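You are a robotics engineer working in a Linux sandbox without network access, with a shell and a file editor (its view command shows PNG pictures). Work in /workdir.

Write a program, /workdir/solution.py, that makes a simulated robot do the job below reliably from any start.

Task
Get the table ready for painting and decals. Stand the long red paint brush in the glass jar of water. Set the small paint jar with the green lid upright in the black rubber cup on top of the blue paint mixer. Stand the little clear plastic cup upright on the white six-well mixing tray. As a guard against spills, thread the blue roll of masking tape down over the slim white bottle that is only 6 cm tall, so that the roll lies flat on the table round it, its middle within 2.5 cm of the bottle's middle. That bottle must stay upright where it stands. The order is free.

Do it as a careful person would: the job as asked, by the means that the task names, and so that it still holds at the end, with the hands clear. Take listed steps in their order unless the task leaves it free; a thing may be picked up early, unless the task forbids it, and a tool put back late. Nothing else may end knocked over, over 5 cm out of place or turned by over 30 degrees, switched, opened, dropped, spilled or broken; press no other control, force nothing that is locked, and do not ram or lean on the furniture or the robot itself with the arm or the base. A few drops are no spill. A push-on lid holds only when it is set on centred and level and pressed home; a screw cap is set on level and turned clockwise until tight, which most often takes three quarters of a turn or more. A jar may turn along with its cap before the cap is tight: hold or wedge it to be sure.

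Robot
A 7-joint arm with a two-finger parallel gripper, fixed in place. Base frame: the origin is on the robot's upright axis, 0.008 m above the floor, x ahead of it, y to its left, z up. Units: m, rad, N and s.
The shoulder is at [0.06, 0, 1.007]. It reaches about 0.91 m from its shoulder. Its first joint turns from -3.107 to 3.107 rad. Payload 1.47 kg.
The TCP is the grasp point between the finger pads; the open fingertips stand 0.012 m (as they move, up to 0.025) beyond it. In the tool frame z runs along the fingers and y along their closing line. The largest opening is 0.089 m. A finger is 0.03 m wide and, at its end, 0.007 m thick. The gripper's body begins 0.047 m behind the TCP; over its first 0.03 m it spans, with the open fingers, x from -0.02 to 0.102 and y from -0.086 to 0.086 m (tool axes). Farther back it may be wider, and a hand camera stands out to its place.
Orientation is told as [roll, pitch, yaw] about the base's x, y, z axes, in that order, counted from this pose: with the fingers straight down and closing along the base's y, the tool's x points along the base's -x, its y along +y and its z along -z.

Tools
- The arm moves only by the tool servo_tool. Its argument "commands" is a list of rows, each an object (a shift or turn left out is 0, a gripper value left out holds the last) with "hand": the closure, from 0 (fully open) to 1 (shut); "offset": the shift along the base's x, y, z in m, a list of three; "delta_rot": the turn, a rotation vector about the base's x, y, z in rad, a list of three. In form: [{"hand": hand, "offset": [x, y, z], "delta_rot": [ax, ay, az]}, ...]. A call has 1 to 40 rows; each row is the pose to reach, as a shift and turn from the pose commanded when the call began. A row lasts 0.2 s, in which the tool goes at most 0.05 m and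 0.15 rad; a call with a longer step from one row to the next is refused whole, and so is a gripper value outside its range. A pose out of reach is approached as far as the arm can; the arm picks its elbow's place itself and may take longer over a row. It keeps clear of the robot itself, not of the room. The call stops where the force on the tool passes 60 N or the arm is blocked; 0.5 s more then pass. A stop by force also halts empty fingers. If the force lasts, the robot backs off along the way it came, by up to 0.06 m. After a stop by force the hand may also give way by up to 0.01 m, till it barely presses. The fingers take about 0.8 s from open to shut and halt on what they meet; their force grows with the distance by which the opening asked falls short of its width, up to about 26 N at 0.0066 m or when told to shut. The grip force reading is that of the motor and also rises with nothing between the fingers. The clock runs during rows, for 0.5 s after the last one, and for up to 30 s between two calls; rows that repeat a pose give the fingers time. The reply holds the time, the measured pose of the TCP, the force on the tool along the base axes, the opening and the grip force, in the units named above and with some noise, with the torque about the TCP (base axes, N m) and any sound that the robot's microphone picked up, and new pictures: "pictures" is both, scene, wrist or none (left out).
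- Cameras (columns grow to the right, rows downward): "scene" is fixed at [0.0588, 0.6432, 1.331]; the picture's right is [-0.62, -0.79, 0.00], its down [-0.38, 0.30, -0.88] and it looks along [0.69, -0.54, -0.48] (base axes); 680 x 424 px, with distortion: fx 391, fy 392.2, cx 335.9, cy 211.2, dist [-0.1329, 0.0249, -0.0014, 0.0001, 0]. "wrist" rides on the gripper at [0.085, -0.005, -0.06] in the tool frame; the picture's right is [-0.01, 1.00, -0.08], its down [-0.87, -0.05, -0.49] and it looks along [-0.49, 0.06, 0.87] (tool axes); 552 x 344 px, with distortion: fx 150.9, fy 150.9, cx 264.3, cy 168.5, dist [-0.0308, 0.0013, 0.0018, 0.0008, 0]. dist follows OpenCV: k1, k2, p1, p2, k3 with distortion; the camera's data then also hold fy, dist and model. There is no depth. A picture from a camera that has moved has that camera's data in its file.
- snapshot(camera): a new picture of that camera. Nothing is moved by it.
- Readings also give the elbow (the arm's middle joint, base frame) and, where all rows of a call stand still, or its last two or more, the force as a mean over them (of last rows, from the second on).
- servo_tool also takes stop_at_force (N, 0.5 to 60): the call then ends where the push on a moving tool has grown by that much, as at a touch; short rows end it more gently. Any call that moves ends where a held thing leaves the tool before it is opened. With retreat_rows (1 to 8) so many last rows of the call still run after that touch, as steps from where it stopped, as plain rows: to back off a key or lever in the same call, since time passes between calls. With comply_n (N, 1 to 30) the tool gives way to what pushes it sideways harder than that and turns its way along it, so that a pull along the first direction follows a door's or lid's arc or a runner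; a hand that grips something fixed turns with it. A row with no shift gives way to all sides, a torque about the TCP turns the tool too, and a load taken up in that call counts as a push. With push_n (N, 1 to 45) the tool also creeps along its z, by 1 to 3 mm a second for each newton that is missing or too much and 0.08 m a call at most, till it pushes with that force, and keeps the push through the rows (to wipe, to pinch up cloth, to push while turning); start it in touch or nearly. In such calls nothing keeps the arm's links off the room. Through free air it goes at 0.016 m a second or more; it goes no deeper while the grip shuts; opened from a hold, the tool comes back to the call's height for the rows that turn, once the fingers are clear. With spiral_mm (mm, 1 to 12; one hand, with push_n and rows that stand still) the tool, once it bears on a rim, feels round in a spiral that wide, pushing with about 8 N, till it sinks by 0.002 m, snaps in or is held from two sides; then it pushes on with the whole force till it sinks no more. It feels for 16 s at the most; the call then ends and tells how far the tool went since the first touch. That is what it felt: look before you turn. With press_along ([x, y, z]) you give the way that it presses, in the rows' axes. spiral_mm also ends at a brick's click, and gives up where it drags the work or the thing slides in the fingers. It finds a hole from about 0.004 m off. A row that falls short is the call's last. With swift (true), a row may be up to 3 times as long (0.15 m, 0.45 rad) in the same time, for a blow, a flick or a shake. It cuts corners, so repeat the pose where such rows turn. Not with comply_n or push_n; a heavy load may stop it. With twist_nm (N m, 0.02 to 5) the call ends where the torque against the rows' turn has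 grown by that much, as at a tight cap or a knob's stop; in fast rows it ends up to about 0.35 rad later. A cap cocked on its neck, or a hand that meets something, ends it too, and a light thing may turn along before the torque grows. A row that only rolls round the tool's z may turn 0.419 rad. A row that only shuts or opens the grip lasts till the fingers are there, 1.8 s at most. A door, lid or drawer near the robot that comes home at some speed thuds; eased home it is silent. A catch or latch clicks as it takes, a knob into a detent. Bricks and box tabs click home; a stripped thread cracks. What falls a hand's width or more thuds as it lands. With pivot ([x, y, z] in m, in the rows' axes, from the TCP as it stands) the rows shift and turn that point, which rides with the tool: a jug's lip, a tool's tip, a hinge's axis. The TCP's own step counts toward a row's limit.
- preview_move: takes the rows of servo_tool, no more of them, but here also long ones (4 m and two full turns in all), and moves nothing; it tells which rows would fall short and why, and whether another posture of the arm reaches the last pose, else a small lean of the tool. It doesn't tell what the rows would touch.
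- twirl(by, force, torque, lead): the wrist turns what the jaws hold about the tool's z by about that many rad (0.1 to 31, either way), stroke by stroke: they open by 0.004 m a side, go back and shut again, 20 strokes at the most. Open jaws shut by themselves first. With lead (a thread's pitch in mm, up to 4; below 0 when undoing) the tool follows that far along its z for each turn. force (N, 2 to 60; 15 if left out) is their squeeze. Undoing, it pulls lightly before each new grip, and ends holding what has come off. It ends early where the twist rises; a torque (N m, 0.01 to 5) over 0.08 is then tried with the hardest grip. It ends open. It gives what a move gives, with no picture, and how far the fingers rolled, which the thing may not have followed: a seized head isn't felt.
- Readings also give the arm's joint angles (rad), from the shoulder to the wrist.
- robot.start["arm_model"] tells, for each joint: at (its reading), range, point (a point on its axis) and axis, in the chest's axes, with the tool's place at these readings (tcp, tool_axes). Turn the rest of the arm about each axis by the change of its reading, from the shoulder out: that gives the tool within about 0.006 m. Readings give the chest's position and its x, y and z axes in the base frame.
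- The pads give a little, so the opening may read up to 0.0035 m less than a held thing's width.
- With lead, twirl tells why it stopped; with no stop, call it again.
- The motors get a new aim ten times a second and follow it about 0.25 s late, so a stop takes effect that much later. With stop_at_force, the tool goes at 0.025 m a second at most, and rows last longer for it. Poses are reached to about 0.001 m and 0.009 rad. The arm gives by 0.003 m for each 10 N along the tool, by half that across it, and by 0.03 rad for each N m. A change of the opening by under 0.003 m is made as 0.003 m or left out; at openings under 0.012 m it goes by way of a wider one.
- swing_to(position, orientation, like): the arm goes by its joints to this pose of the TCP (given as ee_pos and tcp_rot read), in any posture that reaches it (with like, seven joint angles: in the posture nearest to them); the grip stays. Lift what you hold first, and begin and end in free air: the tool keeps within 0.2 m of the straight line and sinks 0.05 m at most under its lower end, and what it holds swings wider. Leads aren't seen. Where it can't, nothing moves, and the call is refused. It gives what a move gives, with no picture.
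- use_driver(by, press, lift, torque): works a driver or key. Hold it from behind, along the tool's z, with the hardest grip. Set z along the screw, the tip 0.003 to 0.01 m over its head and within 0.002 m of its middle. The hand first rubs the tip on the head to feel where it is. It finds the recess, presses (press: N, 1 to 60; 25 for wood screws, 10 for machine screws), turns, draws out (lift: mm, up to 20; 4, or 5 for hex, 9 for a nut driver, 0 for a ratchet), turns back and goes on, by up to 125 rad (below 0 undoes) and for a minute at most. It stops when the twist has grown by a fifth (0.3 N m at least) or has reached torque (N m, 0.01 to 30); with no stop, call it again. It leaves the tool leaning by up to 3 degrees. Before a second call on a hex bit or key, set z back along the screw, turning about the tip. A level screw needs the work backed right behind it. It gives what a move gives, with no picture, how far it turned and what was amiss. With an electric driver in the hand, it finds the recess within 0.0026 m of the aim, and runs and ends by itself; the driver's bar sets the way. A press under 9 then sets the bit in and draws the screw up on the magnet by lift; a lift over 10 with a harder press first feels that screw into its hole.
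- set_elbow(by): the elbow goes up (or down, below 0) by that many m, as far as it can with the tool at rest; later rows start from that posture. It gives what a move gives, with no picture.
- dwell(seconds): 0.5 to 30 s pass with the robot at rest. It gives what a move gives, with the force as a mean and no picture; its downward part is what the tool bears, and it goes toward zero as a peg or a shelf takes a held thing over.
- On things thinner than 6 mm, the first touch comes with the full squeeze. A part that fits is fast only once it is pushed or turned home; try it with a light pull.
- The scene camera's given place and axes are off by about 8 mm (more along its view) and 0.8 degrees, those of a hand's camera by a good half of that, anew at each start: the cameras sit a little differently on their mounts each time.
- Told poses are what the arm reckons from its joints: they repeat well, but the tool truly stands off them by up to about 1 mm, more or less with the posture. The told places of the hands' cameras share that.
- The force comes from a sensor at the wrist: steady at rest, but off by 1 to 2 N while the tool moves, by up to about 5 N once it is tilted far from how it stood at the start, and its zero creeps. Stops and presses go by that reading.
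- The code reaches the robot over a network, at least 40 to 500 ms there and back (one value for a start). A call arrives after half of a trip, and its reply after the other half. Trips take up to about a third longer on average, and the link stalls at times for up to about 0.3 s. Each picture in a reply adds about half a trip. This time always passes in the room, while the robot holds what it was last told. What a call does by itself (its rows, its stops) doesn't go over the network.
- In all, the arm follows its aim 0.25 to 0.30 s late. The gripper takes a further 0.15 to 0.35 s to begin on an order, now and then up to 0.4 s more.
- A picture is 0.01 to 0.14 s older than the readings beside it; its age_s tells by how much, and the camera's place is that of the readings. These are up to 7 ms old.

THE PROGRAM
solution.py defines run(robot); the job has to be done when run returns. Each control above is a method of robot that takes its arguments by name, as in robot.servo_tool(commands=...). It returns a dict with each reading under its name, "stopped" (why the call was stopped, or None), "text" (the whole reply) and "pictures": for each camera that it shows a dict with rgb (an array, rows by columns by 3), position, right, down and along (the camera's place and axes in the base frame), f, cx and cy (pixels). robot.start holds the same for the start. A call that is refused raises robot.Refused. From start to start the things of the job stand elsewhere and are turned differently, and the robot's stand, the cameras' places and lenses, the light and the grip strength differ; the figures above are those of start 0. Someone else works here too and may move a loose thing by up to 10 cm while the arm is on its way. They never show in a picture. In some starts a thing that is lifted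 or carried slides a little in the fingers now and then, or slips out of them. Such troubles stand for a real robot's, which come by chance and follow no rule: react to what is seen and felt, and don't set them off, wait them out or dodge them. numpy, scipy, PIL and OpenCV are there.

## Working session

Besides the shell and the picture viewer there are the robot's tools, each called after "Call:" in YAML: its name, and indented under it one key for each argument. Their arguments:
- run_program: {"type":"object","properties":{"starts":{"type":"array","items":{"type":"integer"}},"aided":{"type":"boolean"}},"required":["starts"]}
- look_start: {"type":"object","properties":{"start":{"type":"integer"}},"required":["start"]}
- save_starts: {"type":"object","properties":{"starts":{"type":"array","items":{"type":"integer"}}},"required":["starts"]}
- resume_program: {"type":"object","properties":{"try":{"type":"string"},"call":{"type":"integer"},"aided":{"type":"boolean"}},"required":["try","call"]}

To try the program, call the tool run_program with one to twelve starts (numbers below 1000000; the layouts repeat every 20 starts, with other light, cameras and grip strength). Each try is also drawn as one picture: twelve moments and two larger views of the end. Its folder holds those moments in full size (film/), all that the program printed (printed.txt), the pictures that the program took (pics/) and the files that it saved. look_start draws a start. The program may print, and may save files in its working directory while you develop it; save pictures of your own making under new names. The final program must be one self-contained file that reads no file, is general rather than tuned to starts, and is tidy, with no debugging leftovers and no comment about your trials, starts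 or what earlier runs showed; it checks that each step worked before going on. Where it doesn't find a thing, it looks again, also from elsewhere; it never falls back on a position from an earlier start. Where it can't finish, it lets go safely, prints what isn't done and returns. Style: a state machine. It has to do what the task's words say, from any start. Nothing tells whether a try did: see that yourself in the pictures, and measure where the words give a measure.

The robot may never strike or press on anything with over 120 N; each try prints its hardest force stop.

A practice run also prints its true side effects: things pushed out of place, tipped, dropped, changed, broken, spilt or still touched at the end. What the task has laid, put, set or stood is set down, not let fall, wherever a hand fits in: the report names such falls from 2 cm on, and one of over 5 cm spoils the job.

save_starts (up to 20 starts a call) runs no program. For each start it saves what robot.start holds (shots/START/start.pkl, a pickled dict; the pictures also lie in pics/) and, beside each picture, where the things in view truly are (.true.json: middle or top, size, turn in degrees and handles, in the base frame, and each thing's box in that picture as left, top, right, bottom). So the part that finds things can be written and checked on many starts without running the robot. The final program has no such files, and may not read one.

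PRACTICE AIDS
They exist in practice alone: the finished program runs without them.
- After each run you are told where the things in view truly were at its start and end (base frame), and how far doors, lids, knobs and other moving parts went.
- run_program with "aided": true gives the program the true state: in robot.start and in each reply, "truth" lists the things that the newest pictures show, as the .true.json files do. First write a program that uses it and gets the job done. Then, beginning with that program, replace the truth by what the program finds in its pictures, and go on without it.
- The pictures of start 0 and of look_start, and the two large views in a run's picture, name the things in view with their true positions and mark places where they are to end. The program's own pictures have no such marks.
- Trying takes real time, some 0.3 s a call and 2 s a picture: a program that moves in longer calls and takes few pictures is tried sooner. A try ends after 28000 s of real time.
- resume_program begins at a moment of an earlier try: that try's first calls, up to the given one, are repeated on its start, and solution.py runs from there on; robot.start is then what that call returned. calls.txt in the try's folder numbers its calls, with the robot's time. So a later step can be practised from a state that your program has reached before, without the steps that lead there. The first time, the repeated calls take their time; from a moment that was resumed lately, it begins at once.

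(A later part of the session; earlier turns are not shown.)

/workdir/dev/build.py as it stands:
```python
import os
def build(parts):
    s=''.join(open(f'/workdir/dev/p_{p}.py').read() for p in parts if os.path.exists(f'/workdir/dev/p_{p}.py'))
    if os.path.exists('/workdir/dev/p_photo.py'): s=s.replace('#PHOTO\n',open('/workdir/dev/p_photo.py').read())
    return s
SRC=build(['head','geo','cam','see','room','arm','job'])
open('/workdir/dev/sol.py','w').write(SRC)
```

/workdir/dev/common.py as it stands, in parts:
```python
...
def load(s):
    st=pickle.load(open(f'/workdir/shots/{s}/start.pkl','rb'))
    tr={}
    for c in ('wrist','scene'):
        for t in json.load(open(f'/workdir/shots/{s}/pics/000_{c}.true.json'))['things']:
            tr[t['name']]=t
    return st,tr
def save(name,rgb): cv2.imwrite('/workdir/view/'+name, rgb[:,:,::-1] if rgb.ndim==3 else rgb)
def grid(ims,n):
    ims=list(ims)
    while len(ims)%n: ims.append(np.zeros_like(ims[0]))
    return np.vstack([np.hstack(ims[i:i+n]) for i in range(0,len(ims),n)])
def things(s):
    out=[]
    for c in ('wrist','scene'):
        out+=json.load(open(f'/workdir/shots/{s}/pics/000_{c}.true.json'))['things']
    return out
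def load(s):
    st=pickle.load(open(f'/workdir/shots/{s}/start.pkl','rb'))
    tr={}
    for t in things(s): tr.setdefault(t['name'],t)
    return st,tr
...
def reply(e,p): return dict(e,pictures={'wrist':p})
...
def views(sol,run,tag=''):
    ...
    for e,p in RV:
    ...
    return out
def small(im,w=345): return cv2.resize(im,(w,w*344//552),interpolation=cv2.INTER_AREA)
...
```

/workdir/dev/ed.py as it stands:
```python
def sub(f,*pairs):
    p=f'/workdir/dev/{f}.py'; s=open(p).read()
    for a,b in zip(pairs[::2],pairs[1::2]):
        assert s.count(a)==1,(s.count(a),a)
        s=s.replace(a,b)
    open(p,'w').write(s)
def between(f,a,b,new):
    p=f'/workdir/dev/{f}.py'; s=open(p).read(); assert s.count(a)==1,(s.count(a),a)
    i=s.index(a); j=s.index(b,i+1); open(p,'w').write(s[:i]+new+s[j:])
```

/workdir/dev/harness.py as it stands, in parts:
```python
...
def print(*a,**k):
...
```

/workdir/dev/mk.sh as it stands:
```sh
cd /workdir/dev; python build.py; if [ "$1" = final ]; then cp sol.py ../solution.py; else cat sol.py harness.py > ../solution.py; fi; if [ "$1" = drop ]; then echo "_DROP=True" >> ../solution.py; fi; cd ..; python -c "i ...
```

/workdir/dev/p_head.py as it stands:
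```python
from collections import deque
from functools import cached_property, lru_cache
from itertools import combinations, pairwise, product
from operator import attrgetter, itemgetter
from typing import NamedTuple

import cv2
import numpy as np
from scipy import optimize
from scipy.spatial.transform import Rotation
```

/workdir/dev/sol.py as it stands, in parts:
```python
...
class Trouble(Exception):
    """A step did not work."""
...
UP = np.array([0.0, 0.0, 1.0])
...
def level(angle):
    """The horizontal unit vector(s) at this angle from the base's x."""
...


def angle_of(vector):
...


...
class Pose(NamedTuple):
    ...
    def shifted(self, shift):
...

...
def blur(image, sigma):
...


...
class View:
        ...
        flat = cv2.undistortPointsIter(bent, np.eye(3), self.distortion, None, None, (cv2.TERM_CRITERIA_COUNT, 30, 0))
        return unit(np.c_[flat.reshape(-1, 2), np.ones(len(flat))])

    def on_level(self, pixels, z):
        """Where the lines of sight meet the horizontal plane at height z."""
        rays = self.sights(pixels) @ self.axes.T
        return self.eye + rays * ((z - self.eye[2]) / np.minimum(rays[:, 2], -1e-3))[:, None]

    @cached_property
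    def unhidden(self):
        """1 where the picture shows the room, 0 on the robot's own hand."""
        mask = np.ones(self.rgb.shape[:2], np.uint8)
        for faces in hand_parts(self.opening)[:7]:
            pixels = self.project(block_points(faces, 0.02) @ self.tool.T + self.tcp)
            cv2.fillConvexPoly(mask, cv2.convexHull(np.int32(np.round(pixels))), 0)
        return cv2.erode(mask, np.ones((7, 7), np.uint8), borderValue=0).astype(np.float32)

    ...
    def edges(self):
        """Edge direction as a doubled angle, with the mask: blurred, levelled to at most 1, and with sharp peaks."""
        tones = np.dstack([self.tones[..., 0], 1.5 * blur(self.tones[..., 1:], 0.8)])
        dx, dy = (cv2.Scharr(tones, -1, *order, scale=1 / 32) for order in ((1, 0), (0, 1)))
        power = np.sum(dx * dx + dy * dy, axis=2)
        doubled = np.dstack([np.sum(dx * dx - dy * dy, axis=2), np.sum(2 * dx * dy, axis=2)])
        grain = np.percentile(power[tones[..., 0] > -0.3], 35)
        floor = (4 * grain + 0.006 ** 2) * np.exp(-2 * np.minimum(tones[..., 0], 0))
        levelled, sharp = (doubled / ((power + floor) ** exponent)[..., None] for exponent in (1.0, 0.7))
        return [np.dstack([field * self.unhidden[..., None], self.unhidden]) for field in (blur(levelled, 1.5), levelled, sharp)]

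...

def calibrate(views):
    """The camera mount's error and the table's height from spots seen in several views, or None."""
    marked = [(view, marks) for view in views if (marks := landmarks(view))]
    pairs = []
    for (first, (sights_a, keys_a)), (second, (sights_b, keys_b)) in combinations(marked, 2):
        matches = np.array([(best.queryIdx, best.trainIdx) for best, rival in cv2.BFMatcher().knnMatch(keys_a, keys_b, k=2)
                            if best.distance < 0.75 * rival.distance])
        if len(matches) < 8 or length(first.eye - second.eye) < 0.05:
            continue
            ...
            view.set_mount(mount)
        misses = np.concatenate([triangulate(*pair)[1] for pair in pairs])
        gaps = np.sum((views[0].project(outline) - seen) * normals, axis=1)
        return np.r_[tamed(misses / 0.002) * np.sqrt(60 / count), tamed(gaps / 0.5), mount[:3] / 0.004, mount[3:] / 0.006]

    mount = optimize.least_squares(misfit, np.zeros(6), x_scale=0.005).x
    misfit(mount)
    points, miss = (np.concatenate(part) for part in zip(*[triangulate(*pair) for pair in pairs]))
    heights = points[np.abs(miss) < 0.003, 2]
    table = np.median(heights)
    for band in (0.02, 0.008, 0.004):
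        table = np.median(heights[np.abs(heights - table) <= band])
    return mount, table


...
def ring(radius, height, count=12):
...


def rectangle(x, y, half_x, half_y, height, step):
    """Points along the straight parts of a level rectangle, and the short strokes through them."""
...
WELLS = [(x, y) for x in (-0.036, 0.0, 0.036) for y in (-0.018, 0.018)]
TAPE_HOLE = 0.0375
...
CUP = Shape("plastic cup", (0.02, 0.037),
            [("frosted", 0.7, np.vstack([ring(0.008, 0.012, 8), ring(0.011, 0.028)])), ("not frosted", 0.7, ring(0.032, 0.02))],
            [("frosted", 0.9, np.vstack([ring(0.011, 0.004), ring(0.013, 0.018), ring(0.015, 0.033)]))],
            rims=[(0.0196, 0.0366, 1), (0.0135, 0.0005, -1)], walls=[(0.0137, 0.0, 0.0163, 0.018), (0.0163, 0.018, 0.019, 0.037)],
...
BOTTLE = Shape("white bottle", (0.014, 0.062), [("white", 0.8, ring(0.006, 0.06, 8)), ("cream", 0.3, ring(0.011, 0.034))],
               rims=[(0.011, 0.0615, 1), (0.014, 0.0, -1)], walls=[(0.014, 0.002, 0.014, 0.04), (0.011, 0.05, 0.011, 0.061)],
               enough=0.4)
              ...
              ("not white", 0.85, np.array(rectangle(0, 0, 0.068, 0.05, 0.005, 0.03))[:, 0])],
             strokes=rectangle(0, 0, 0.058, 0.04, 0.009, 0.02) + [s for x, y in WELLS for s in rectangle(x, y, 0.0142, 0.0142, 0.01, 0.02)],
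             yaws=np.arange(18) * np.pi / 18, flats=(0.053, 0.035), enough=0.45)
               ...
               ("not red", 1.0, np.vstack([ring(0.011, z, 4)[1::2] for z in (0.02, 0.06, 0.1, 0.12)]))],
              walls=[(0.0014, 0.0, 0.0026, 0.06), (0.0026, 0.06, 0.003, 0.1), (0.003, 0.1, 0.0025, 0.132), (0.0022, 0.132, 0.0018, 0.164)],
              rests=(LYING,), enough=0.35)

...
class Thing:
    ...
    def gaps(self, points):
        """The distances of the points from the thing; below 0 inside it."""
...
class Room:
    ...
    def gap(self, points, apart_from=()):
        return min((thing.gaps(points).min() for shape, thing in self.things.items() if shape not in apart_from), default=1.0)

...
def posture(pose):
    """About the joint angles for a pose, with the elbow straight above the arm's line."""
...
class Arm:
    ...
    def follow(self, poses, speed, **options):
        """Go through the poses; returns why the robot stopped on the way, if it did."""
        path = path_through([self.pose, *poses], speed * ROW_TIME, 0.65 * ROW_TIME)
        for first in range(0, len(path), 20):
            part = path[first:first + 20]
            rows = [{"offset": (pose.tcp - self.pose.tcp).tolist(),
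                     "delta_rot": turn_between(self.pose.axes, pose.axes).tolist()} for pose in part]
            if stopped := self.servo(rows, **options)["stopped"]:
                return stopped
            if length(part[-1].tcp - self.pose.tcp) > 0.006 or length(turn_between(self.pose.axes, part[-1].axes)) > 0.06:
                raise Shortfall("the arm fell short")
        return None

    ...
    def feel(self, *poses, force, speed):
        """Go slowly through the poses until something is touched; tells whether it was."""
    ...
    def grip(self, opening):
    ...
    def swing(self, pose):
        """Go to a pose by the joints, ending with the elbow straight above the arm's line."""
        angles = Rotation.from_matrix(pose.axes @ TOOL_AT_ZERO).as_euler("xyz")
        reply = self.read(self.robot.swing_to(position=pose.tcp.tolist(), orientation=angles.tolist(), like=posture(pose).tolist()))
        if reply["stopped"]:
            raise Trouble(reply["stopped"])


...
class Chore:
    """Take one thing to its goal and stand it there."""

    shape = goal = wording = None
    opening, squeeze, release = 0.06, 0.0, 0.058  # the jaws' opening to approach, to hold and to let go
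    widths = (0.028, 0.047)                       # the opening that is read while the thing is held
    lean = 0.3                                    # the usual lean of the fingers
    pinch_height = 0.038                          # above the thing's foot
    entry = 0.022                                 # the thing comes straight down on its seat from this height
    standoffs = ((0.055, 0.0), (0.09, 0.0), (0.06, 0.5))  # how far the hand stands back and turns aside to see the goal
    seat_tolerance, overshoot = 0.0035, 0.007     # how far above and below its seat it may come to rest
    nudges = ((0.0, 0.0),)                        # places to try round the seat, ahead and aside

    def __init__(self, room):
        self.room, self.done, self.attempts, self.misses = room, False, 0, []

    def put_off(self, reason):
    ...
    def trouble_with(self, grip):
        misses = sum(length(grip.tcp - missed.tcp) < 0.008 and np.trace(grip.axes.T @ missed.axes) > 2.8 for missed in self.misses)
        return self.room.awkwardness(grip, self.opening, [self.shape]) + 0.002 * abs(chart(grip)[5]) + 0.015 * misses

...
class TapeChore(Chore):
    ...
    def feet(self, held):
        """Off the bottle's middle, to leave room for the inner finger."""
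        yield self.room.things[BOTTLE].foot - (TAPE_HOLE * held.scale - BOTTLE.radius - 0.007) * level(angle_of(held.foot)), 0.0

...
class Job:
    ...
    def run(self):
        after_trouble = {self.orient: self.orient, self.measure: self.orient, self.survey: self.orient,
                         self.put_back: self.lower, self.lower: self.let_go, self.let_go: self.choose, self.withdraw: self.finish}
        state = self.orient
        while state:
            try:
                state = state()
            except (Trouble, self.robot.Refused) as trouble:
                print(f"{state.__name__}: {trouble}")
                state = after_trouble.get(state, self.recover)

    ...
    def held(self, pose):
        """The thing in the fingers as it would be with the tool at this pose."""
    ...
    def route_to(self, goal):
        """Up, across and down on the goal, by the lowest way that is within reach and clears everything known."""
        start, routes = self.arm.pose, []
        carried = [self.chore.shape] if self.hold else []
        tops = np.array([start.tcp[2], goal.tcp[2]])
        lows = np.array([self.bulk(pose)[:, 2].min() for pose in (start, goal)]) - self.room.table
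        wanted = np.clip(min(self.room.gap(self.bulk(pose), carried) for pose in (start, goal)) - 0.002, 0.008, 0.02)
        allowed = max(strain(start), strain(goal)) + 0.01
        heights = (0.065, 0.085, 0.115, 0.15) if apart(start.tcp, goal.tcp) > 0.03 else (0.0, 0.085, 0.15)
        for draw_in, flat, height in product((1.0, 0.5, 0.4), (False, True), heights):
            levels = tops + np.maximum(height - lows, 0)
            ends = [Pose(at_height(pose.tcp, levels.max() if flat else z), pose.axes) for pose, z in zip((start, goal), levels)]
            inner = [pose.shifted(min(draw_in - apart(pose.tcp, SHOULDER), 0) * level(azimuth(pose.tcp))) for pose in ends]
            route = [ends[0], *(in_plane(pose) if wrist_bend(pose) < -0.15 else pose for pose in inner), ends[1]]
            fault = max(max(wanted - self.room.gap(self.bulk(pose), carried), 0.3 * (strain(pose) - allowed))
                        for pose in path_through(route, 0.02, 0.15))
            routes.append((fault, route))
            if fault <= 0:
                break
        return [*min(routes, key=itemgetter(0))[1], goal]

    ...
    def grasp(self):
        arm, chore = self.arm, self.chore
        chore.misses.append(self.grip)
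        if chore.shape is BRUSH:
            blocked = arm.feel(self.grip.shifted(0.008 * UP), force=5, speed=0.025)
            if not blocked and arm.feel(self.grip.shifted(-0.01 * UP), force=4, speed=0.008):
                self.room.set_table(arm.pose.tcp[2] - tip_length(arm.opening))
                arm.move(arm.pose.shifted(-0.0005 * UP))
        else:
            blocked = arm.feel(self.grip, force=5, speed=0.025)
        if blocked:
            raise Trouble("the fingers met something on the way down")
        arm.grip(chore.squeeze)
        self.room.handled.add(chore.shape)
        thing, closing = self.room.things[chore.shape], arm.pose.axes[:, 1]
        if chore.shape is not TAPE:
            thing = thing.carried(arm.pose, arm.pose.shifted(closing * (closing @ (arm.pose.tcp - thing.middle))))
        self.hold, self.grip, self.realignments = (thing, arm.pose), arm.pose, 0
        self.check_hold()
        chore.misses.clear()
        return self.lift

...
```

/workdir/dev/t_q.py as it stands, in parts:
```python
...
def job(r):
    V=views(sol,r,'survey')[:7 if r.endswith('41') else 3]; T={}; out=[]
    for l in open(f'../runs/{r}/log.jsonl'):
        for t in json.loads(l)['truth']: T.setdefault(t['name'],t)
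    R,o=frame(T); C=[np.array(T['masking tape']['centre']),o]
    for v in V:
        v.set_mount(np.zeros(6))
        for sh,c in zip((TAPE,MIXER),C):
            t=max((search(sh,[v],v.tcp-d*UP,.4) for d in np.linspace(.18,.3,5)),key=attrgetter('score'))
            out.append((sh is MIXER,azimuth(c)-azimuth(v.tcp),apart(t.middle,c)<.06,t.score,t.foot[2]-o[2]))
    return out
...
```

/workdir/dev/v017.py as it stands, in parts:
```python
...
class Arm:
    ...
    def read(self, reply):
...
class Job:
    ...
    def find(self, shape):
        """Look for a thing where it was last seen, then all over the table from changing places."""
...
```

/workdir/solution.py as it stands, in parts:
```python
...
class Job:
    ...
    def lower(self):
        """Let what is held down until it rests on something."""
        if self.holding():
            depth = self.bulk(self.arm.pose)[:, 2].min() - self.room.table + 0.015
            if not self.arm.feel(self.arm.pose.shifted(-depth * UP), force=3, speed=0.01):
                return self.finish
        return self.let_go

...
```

```bash
cd /workdir/dev; cat > t_r.py <<'E'
import re,glob,json,sys,numpy as np
for pre in sys.argv[1:]:
  for d in sorted(glob.glob(f'/workdir/runs/{pre}_start*'),key=lambda d:int(d.split('start')[1])):
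    T=open(d+'/out.txt').read(); C=re.findall(r'calibrate \((\[.*?\]), ([\d.]+)\)',T)
    z=None
    for l in open(d+'/log.jsonl'):
        for t in json.loads(l)['truth'] or []:
            if t['name']=='masking tape' and z is None: z=t['foot_top_z'][0]
    E=np.array([eval(e)[:2] for e in re.findall(r'spot .*?ERR=(\[.*?\])',T[T.find('STATE lift'):])] or [[0,0]])
    print(d[14:],[round(1000*(float(c[1])-z),1) for c in C],C[-1][0],'err rms',np.sqrt((E**2).sum(1).mean()).round(1))
E
python t_r.py 012 016 017
```

```text
012_start1 [2.3, 0.6] [3.0, 0.2, -6.6, 8.5, -6.7, 1.7] err rms 1.4
012_start12 [0.3, 0.2] [1.5, 1.6, 0.6, 5.3, 3.4, -3.6] err rms 1.1
012_start14 [0.3, -1.4] [3.5, 0.6, 9.5, -5.9, -0.9, 6.1] err rms 2.6
012_start16 [1.9, -0.4] [-1.4, -0.5, 3.8, 5.6, 0.2, -4.3] err rms 1.6
012_start17 [-0.2, 1.0] [-1.2, -0.0, 4.5, 5.1, 3.7, 1.3] err rms 0.8
012_start18 [-0.5, 0.6] [0.6, -3.8, 3.9, 3.7, -5.4, 8.6] err rms 2.0
012_start21 [0.7, -1.6] [0.8, -2.1, -3.5, 2.7, 1.1, -4.4] err rms 43.5
012_start24 [3.3, 2.6] [2.6, 2.5, 4.5, 3.8, 7.3, 0.7] err rms 1.1
012_start26 [1.4, 1.9] [3.5, -0.2, -1.7, 3.6, 1.2, -0.1] err rms 1.7
012_start28 [0.2, -0.3] [1.6, -1.0, 2.3, 0.4, -0.3, -6.2] err rms 1.0
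012_start30 [0.9, 0.4] [-2.2, -4.1, -2.1, 6.8, -9.8, 6.5] err rms 1.4
012_start31 [1.9, -1.0] [1.3, -0.2, 3.2, 3.0, -10.6, 6.8] err rms 1.2
016_start34 [1.7, 1.9] [2.7, -2.4, -4.4, 6.3, 2.7, -5.7] err rms 1.2
016_start35 [0.7, -0.8] [-0.8, 3.1, 2.5, -2.3, -0.4, -2.0] err rms 1.4
016_start36 [-0.3, 0.8] [-0.7, -5.4, 2.8, 1.6, -1.0, -9.3] err rms 0.8
016_start37 [-1.7, 0.6] [-1.5, 1.9, 1.9, 2.9, 4.5, 2.5] err rms 1.4
016_start38 [-0.2, -0.7] [-0.6, -1.4, -6.3, -6.6, 5.0, -1.5] err rms 1.7
016_start39 [1.3, -0.1] [2.9, -1.4, -3.3, 6.6, -1.1, -0.1] err rms 1.8
016_start40 [22.8, 0.6] [5.2, -3.6, -2.8, 4.7, 4.5, 0.6] err rms 1.0
016_start41 [29.3] [1.7, -0.9, -0.0, -3.5, -3.7, 5.0] err rms 0.0
016_start42 [1.4, -2.4] [-2.1, 2.0, -3.5, 0.1, 8.7, 3.5] err rms 2.0
016_start43 [2.9, 3.2] [1.1, -1.9, 2.1, 4.0, 2.3, -1.1] err rms 0.9
017_start3 [3.8, 3.6] [-3.5, 4.2, 1.5, 0.8, 1.3, 3.6] err rms 1.5
017_start15 [1.4, 0.6] [1.5, 1.6, -3.3, 2.0, 4.0, 3.6] err rms 1.2
017_start41 [-0.2, -1.8] [1.7, -1.0, -0.3, -1.9, -5.8, 2.6] err rms 1.8
017_start42 [-1.4, -2.4] [-2.1, 1.7, -3.1, -2.5, 8.2, 3.8] err rms 2.0
017_start44 [0.0, -1.1] [-1.4, -0.5, -3.9, 7.2, -6.6, 0.7] err rms 1.1
017_start45 [2.3, 1.0] [0.6, -4.2, -3.6, 5.4, -0.9, 1.0] err rms 1.0
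017_start46 [6.5, 7.7] [3.5, -0.5, -3.7, 7.8, -6.6, 0.9] err rms 0.8
017_start47 [2.7, 1.9] [3.7, -4.0, 1.8, 3.6, 1.5, 0.1] err rms 1.2
017_start48 [2.5, 1.9] [-0.3, 1.3, 5.0, 1.3, 2.6, 0.9] err rms 1.2
017_start49 [1.4, -0.5] [-2.8, -4.9, 11.8, 6.5, 4.2, -8.5] err rms 0.9
```

```bash
cd /workdir/dev; cat > t_t.py <<'E'
import build,sys,pickle
src=open('sol.py').read().replace("    table = np.median(heights)\n","    DUMP.append(points[np.abs(miss) < 0.003])\n    table = np.median(heights)\n")
import types; sol=types.ModuleType('sol'); sol.DUMP=[]; sys.modules['sol']=sol; exec(src,sol.__dict__)
from common import *
from multiprocessing import Pool
cv2.setNumThreads(1)
def job(r):
    V=(views(sol,r,'measure')[-3:]+views(sol,r,'survey')[:3]) if r[:3]>='017' else views(sol,r,'survey')[:8]
    z=[t['foot_top_z'][0] for l in open(f'../runs/{r}/log.jsonl') for t in json.loads(l)['truth'] or [] if t['name']=='masking tape'][0]
    out=[]
    for W in (V[:3],V):
        c=sol.calibrate(W); out.append(sol.DUMP[-1]-[0,0,z] if c else None)
    return r,out
with Pool(2) as P: A=P.map(job,[r for r in sorted(os.listdir('../runs')) if r[:3] in('012','016','017') and r!='016_start41'],1)
pickle.dump(A,open('heights.pkl','wb'))
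print(' '*14,' '.join(f'{k:3d}' for k in range(-8,17)))
for r,(a,b) in A:
    print(f'{r:14s}',' '.join(f'{k:3d}' for k in np.histogram(b[:,2]*1000,np.arange(-8.5,17))[0]),len(b))
E
python t_t.py
```

```text
                -8  -7  -6  -5  -4  -3  -2  -1   0   1   2   3   4   5   6   7   8   9  10  11  12  13  14  15  16
012_start1       4   1   8  12  24  33  46  63  72  70  60  53  46  33  26  19  18  14   6   9  12   3   8   5  12 788
012_start12      6   8   9  20  45  59 109 142 141  69  66  67  59  66  51  52  48  53  49  45  67  69  45  28  17 1555
012_start14      3   1  16  19  36  72 103 132 155  88  68  40  39  36  34  29  20  21  13  30  29  23  39  35  22 1255
012_start16      3   4  11   7  15  43  63  85 117 143 111  80  46  64  69  55  28  30  34  29  28  25  34  19  45 1386
012_start17     11  11  13  17  33  54  99 129 131  90  74  49  44  63  51  26  25  17  19  14   7   6   2   1   2 1139
012_start18      3   1   1   1   9  13  16  49  28  23  18   8  15  15  19  10  18  10  15  12   7  11   4   6  11 413
012_start21      8  23  20  36  50 104 185 229 223 154 103  66  75  50  48  31  22  23  23  22  26  33  30  38  19 1814
012_start24      3   4   5   5  14  14  15  41  40  58  84  87  63  65  44  47  43  23  23  18  30  28  13  17  12 906
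012_start26      1   1   3   2   6  11  22  42  58  61  78  65  43  44  45  42  58  29  30  18  16  15  17  15  20 998
012_start28      4   8  20  27  26  54  93 109 126  75  64  42  51  44  32  28  33  29  28  31  32  37  37  19  13 1169
012_start30     12  12   9  31  18  39  84  82 113 102  67  57  43  41  42  51  42  28  17  12  11   7   7   9   5 1146
012_start31      6  12  24  33  42  63  94 102  86  70  69  67  42  55  49  38  44  46  37  38  45  54  36  20   6 1358
016_start34      7   4  12  12  29  42  83 165 286 220 153  94  62  61  47  42  21  28  22  31  26  48  59  72  31 1812
016_start35      3   2   9  12  33  39  78  86  84  61  25  30  30  33  28  20  17  20  25  31  49  42  29  25  11 891
016_start36     11   7  16  26  58  89  95 103  60  72  52  42  45  48  35  39  36  50  41  49  64  47  28  12   7 1311
016_start37      1   1   1   3  11  31  40  53  81  66  48  24  28  26  21  14  16  10   3   9   8   4  12   7   4 606
016_start38      3   3   2  14  19  72 104  95  83  66  65  41  27  15  19  11   7   9   9  10  12  15  16  16   7 880
016_start39      1   7   7  16  30  42  96 159 219 181 106  60  48  45  37  30  29  27  29  25  32  35  49  80  42 1622
016_start40      2   8   3  15  11  18  35  47  64  44  41  30  22  12  15  12  17   4   7   6   8  14   7  12   4 526
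016_start42      4   4   6  22  69 105 132 112  71  68  50  45  46  44  37  35  40  27  57  47  74  73  50  25   4 1316
016_start43      2   4   4   4   5  16  21  28  36  53  67  45  45  40  28  33  26  26   8  17   5  10   9   8  11 668
017_start15      8   3   2   5   5  15  26  42  70  72  39  18  20  11  18  19  19  12  13  10  18   8  12   8   8 547
017_start3       2   6   4   8  18  13  18  19  32  28  43  57  84  48  32  40  28  25  11  13   8   6   3   6   7 625
017_start41      3   2   7  12  18  22  47  34  29  22  10   9  14  14  14  13   5   8   3   8   6   2   2   1   2 379
017_start42      4   3   7  16  38  54  67  51  28  12  13  12  15   8  13  10  12   4   7   5   9   9   5   7   4 478
017_start44      2   3   8   7  12  24  31  53  32  21  24  22  15  16  24  14  20  17  20  14   2   5   7   3   6 488
017_start45      2   4   5   3   5  14  21  20  31  50  45  29  27  22  31  29   9  11   8   4   5  10   7   5   7 460
017_start46      2   0   3   1   5   4   2   6   8   8  13  13  19  13  18  17  20  13   5  12  10   7   7   8  12 409
017_start47      3   5   3   6   6  21  18  48  52  59  32  39  11  28  21  13  10  10  10  12   5  12   3   5   6 524
017_start48      4   2   3   0  11  16  21  14  19  16  23  14  11   9  20   9   7   5   6   5  12   9   5   4   1 299
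017_start49      0   2   3   9  15  39  42  70  58  62  46  24  16  20  13  13   7   4   7  10   5   8   8   6   7 541
```

```bash
cd /workdir/dev; cat > t_u.py <<'E'
import pickle,numpy as np
A=pickle.load(open('heights.pkl','rb'))
def est(h,p0,steps):
    t=np.percentile(h,p0)
    for band,p in steps: t=np.percentile(h[np.abs(h-t)<=band],p)
    return t
for p0,steps in [(50,[(.02,50),(.008,50),(.004,50)]),(50,[(.02,25),(.004,50)]),(50,[(.02,20),(.004,50)]),(50,[(.02,20),(.003,50),(.003,50)]),(40,[(.02,25)]),(40,[(.02,15),(.004,50)]),(30,[(.02,20),(.004,50)]),(30,[(.012,25),(.004,50)]),(30,[(.012,30)])]:
    for k in (0,1):
        e=np.array([est(o[k][:,2],p0,steps)*1000 for r,o in A if o[k] is not None and r!='016_start40'])
        print(p0,steps,k,'mean %.1f sd %.1f min %.1f max %.1f'%(e.mean(),e.std(),e.min(),e.max()))
E
python t_u.py
```

```text
50 [(0.02, 50), (0.008, 50), (0.004, 50)] 0 mean 1.0 sd 1.7 min -2.3 max 6.1
50 [(0.02, 50), (0.008, 50), (0.004, 50)] 1 mean 0.8 sd 2.5 min -2.2 max 12.0
50 [(0.02, 25), (0.004, 50)] 0 mean 0.4 sd 2.4 min -9.8 max 3.5
50 [(0.02, 25), (0.004, 50)] 1 mean 0.0 sd 1.6 min -2.3 max 5.9
50 [(0.02, 20), (0.004, 50)] 0 mean 0.3 sd 2.3 min -9.8 max 3.4
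50 [(0.02, 20), (0.004, 50)] 1 mean -0.2 sd 1.4 min -2.3 max 4.7
50 [(0.02, 20), (0.003, 50), (0.003, 50)] 0 mean 0.3 sd 2.3 min -9.8 max 3.5
50 [(0.02, 20), (0.003, 50), (0.003, 50)] 1 mean -0.1 sd 1.5 min -2.2 max 4.6
40 [(0.02, 25)] 0 mean -0.3 sd 2.2 min -9.9 max 2.6
40 [(0.02, 25)] 1 mean -0.7 sd 1.5 min -3.0 max 5.0
40 [(0.02, 15), (0.004, 50)] 0 mean 0.1 sd 2.3 min -9.9 max 3.3
40 [(0.02, 15), (0.004, 50)] 1 mean -0.5 sd 1.3 min -2.4 max 4.0
30 [(0.02, 20), (0.004, 50)] 0 mean 0.2 sd 2.3 min -9.9 max 3.4
30 [(0.02, 20), (0.004, 50)] 1 mean -0.2 sd 1.4 min -2.3 max 4.6
30 [(0.012, 25), (0.004, 50)] 0 mean 0.3 sd 2.3 min -9.8 max 3.5
30 [(0.012, 25), (0.004, 50)] 1 mean -0.1 sd 1.5 min -2.3 max 4.4
30 [(0.012, 30)] 0 mean -0.1 sd 2.2 min -9.4 max 2.9
30 [(0.012, 30)] 1 mean -0.5 sd 1.4 min -2.8 max 4.4
```

```bash
cd /workdir/dev; python - <<'E'
import sol
from common import *
r='017_start46'
V=views(sol,r,'measure')[-3:]+views(sol,r,'survey')[:3]
save('a.png',grid([small(v.rgb,440) for v in V],3))
E
```

```text
(no output)
```

View /workdir/view/a.png

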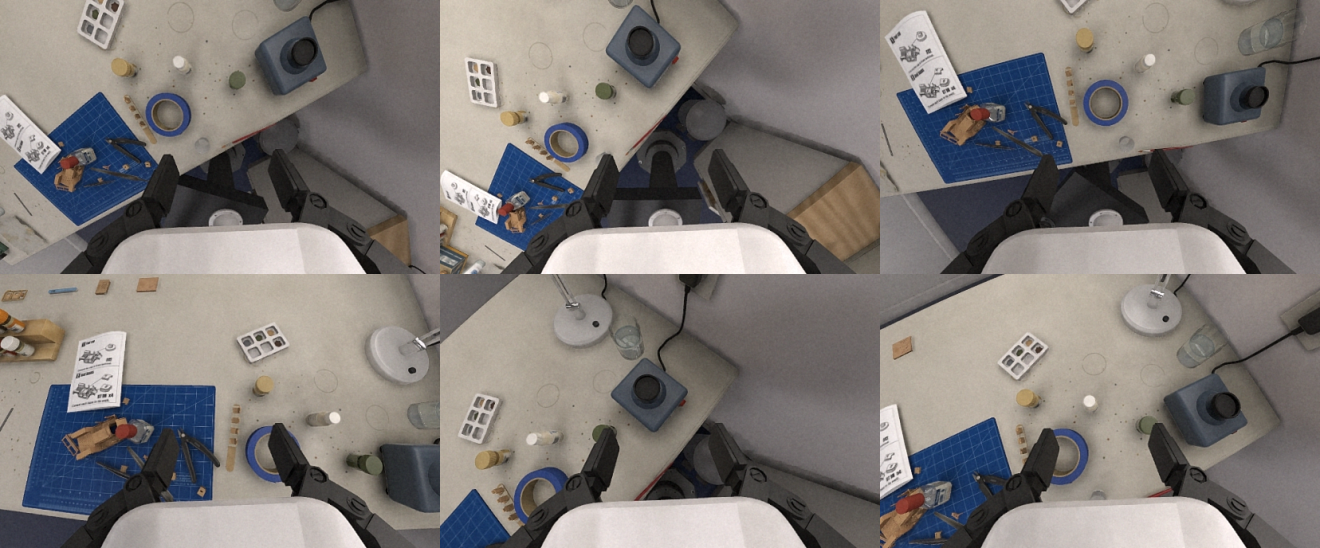

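```bash
cd /workdir/dev; python - <<'E'
from ed import *
sub('p_cam','''    table = np.median(heights)
    for band in (0.02, 0.008, 0.004):
        table = np.median(heights[np.abs(heights - table) <= band])
    return mount, table
''','''    return mount, lowest_level(heights)
''','''def calibrate(views):''','''def lowest_level(heights):
    """The height of the table among those of spots on it and on the things that lie on it."""
    height = np.percentile(heights, 40)
    for band, percent in ((0.02, 18), (0.004, 50)):
        height = np.percentile(heights[np.abs(heights - height) <= band], percent, method="nearest")
    return height


def calibrate(views):''','''    height = np.percentile(heights, 40)
    for band, percent in ((0.02, 18), (0.004, 50)):''','''    height = 0.0
    for band, percent in ((np.inf, 40), (0.02, 18), (0.004, 50)):''',
'''    heights = points[np.abs(miss) < 0.003, 2]
    return mount, lowest_level(heights)''','''    heights = points[np.abs(miss) < 0.003, 2]
    return (mount, lowest_level(heights)) if len(heights) >= 15 else None''')
sub('p_job','arm.feel(self.grip.shifted(-0.01 * UP), force=4','arm.feel(self.grip.shifted(-0.016 * UP), force=4')
E
python - <<'E'
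import pickle,numpy as np,build,sol
for r,o in pickle.load(open('heights.pkl','rb')):
    e=[None if x is None else round(sol.lowest_level(x[:,2])*1000,1) for x in o]
    if any(v is None or abs(v)>3 for v in e): print(r,e)
print(np.__version__)
E
sh mk.sh; python -m pyflakes sol.py 2>&1 | head; awk 'length>130' sol.py | wc -l; grep -n "#" sol.py | grep -v -- "-----"
```

```text
012_start18 [np.float64(-9.8), np.float64(-0.7)]
016_start39 [None, np.float64(-0.0)]
016_start40 [np.float64(-7.9), np.float64(-0.5)]
017_start3 [np.float64(3.4), np.float64(1.5)]
017_start46 [np.float64(1.8), np.float64(4.4)]
2.3.5
1406 dev/sol.py
python3.13: No module named pyflakes
4
28:NEAREST, FARTHEST = 0.18, 0.86  # how far from the shoulder things are looked for
145:# Ranges (low, high, softness) of brightness, blue-against-red, greenness and green-against-red; see View.tones.
484:# A pose is seven numbers: the thing's middle, its yaw, pitch and roll, and its scale.
828:IMPOSSIBLE = 0.06  # the awkwardness from which on a grip is not tried
829:PINCH = 0.008  # how far beyond the TCP the pads take hold
830:WORK_RADIUS = 0.45  # how far from the middle of the work place things are looked for
831:ROUGHLY = 0.13  # how far the arm may fall short of a pose that is only for looking or turning
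843:    opening, squeeze, release = 0.06, 0.0, 0.058  # the jaws' opening to approach, to hold and to let go
844:    widths = (0.028, 0.047)                       # the opening that is read while the thing is held
845:    lean = 0.3                                    # the usual lean of the fingers
846:    pinch_height = 0.038                          # above the thing's foot
847:    entry = 0.022                                 # the thing comes straight down on its seat from this height
848:    standoffs = ((0.055, 0.0), (0.09, 0.0), (0.06, 0.5))  # how far the hand stands back and turns aside to see the goal
849:    seat_tolerance, overshoot = 0.0035, 0.007     # how far above and below its seat it may come to rest
850:    nudges = ((0.0, 0.0),)                        # places to try round the seat, ahead and aside
1093:    # ---- helpers
1204:    # ---- states
```

```bash
cd /workdir/dev; python - <<'E'
from ed import *
s=open('p_head.py').read()
open('p_head.py','w').write('''"""Get the table ready for painting: brush in the glass, jar in the mixer, cup on the tray, tape round the bottle.

Things are found by fitting models of their colours and outlines to pictures of the wrist camera, and they are
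set down by touch. The job is a state machine (see Job):

    orient -> measure -> survey -> choose
    choose -> locate -> approach -> grasp -> lift -> align -> set_down -> release -> verify -> choose
    after trouble:       recover -> put_back -> lower -> let_go -> choose
    with no chore left:  choose -> review -> choose -> withdraw -> finish
"""

'''+s)
sub('p_job','''force=3, speed=0.01):
                return self.finish''','''force=3, speed=0.01):
                print(f"Nothing bears the {self.chore.shape.name}, so it stays in the fingers.")
                return self.finish''')
E
sh mk.sh final; python - <<'E'
import ast,re,collections
s=open('/workdir/solution.py').read(); t=ast.parse(s)
names=set()
for n in ast.walk(t):
    if isinstance(n,(ast.FunctionDef,ast.ClassDef)): names.add(n.name)
    if isinstance(n,ast.Name) and isinstance(n.ctx,ast.Store): names.add(n.id)
    if isinstance(n,ast.Attribute) and isinstance(n.ctx,ast.Store): names.add(n.attr)
    if isinstance(n,ast.alias): names.add(n.asname or n.name)
    if isinstance(n,ast.arg): names.add(n.arg)
loads={n.id for n in ast.walk(t) if isinstance(n,ast.Name) and isinstance(n.ctx,ast.Load)}|{n.attr for n in ast.walk(t) if isinstance(n,ast.Attribute) and isinstance(n.ctx,ast.Load)}
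print('unused',names-loads)
for i,l in enumerate(s.split('\n'),1):
    if len(l)>125: print(i,len(l),l.strip()[:70])
print(re.findall(r'truth|open\(|pickle|json|\n\n\n\n',s))
E
```

```text
1418 dev/sol.py
unused {'_', 'on_level', '__init__'}
268 129 return [np.dstack([field * self.unhidden[..., None], self.unhidden]) f
461 128 [("frosted", 0.7, np.vstack([ring(0.008, 0.012, 8), ring(0.011, 0.028)
463 130 rims=[(0.0196, 0.0366, 1), (0.0135, 0.0005, -1)], walls=[(0.0137, 0.0,
472 127 TAPE = Shape("masking tape", (0.055, 0.0245), [("blue", 0.9, ring(0.04
478 140 strokes=rectangle(0, 0, 0.058, 0.04, 0.009, 0.02) + [s for x, y in WEL
490 139 walls=[(0.0014, 0.0, 0.0026, 0.06), (0.0026, 0.06, 0.003, 0.1), (0.003
695 126 return min((thing.gaps(points).min() for shape, thing in self.things.i
831 132 reply = self.read(self.robot.swing_to(position=pose.tcp.tolist(), orie
911 131 misses = sum(length(grip.tcp - missed.tcp) < 0.008 and np.trace(grip.a
1015 128 yield self.room.things[BOTTLE].foot - (TAPE_HOLE * held.scale - BOTTLE
1095 130 self.put_back: self.lower, self.lower: self.let_go, self.let_go: self.
1142 128 ends = [Pose(at_height(pose.tcp, levels.max() if flat else z), pose.ax
[]
```

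```bash
cd /workdir/dev; python - <<'E'
from ed import *
between('p_cam','    def on_level(','    @cached_property','')
sub('p_photo','''        return [np.dstack([field * self.unhidden[..., None], self.unhidden]) for field in (blur(levelled, 1.5), levelled, sharp)]''',
'''        return [np.dstack([field * self.unhidden[..., None], self.unhidden])
                for field in (blur(levelled, 1.5), levelled, sharp)]''')
sub('p_see','''ring(0.011, 0.028)])), ("not frosted"''','''ring(0.011, 0.028)])),
             ("not frosted"''',
'''(0.0135, 0.0005, -1)], walls=''','''(0.0135, 0.0005, -1)],
            walls=''',
'''(0.055, 0.0245), [("blue"''','''(0.055, 0.0245),
             [("blue"''',
'''0.009, 0.02) + [s for x, y in WELLS for s in rectangle(''','''0.009, 0.02)
             + [stroke for x, y in WELLS for stroke in rectangle(''',
'''(0.003, 0.1, 0.0025, 0.132), (0.0022''','''(0.003, 0.1, 0.0025, 0.132),
                     (0.0022''')
sub('p_room','''        return min((thing.gaps(points).min() for shape, thing in self.things.items() if shape not in apart_from), default=1.0)''',
'''        others = [thing for shape, thing in self.things.items() if shape not in apart_from]
        return min((thing.gaps(points).min() for thing in others), default=1.0)''')
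sub('p_arm','''        reply = self.read(self.robot.swing_to(position=pose.tcp.tolist(), orientation=angles.tolist(), like=posture(pose).tolist()))
        if reply["stopped"]:
            raise Trouble(reply["stopped"])''','''        reply = self.robot.swing_to(position=pose.tcp.tolist(), orientation=angles.tolist(), like=posture(pose).tolist())
        if stopped := self.read(reply)["stopped"]:
            raise Trouble(stopped)''')
sub('p_job','''np.trace(grip.axes.T @ missed.axes) > 2.8 for missed in self.misses)''','''np.trace(grip.axes.T @ missed.axes) > 2.8
                     for missed in self.misses)''',
'''        yield self.room.things[BOTTLE].foot - (TAPE_HOLE * held.scale - BOTTLE.radius - 0.007) * level(angle_of(held.foot)), 0.0''',
'''        offset = TAPE_HOLE * held.scale - BOTTLE.radius - 0.007
        yield self.room.things[BOTTLE].foot - offset * level(angle_of(held.foot)), 0.0''',
'''self.let_go: self.choose, self.withdraw: self.finish}''','''self.let_go: self.choose,
                         self.withdraw: self.finish}''',
'''pose.axes) for pose, z in zip((start, goal), levels)]''','''pose.axes)
                    for pose, z in zip((start, goal), levels)]''')
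E
sh mk.sh final; cp sol.py v018.py; tail -5 ../solution.py
```

```text
1424 dev/sol.py
                print(f"Not done: {chore.wording}.")


def run(robot):
    Job(robot).run()
```

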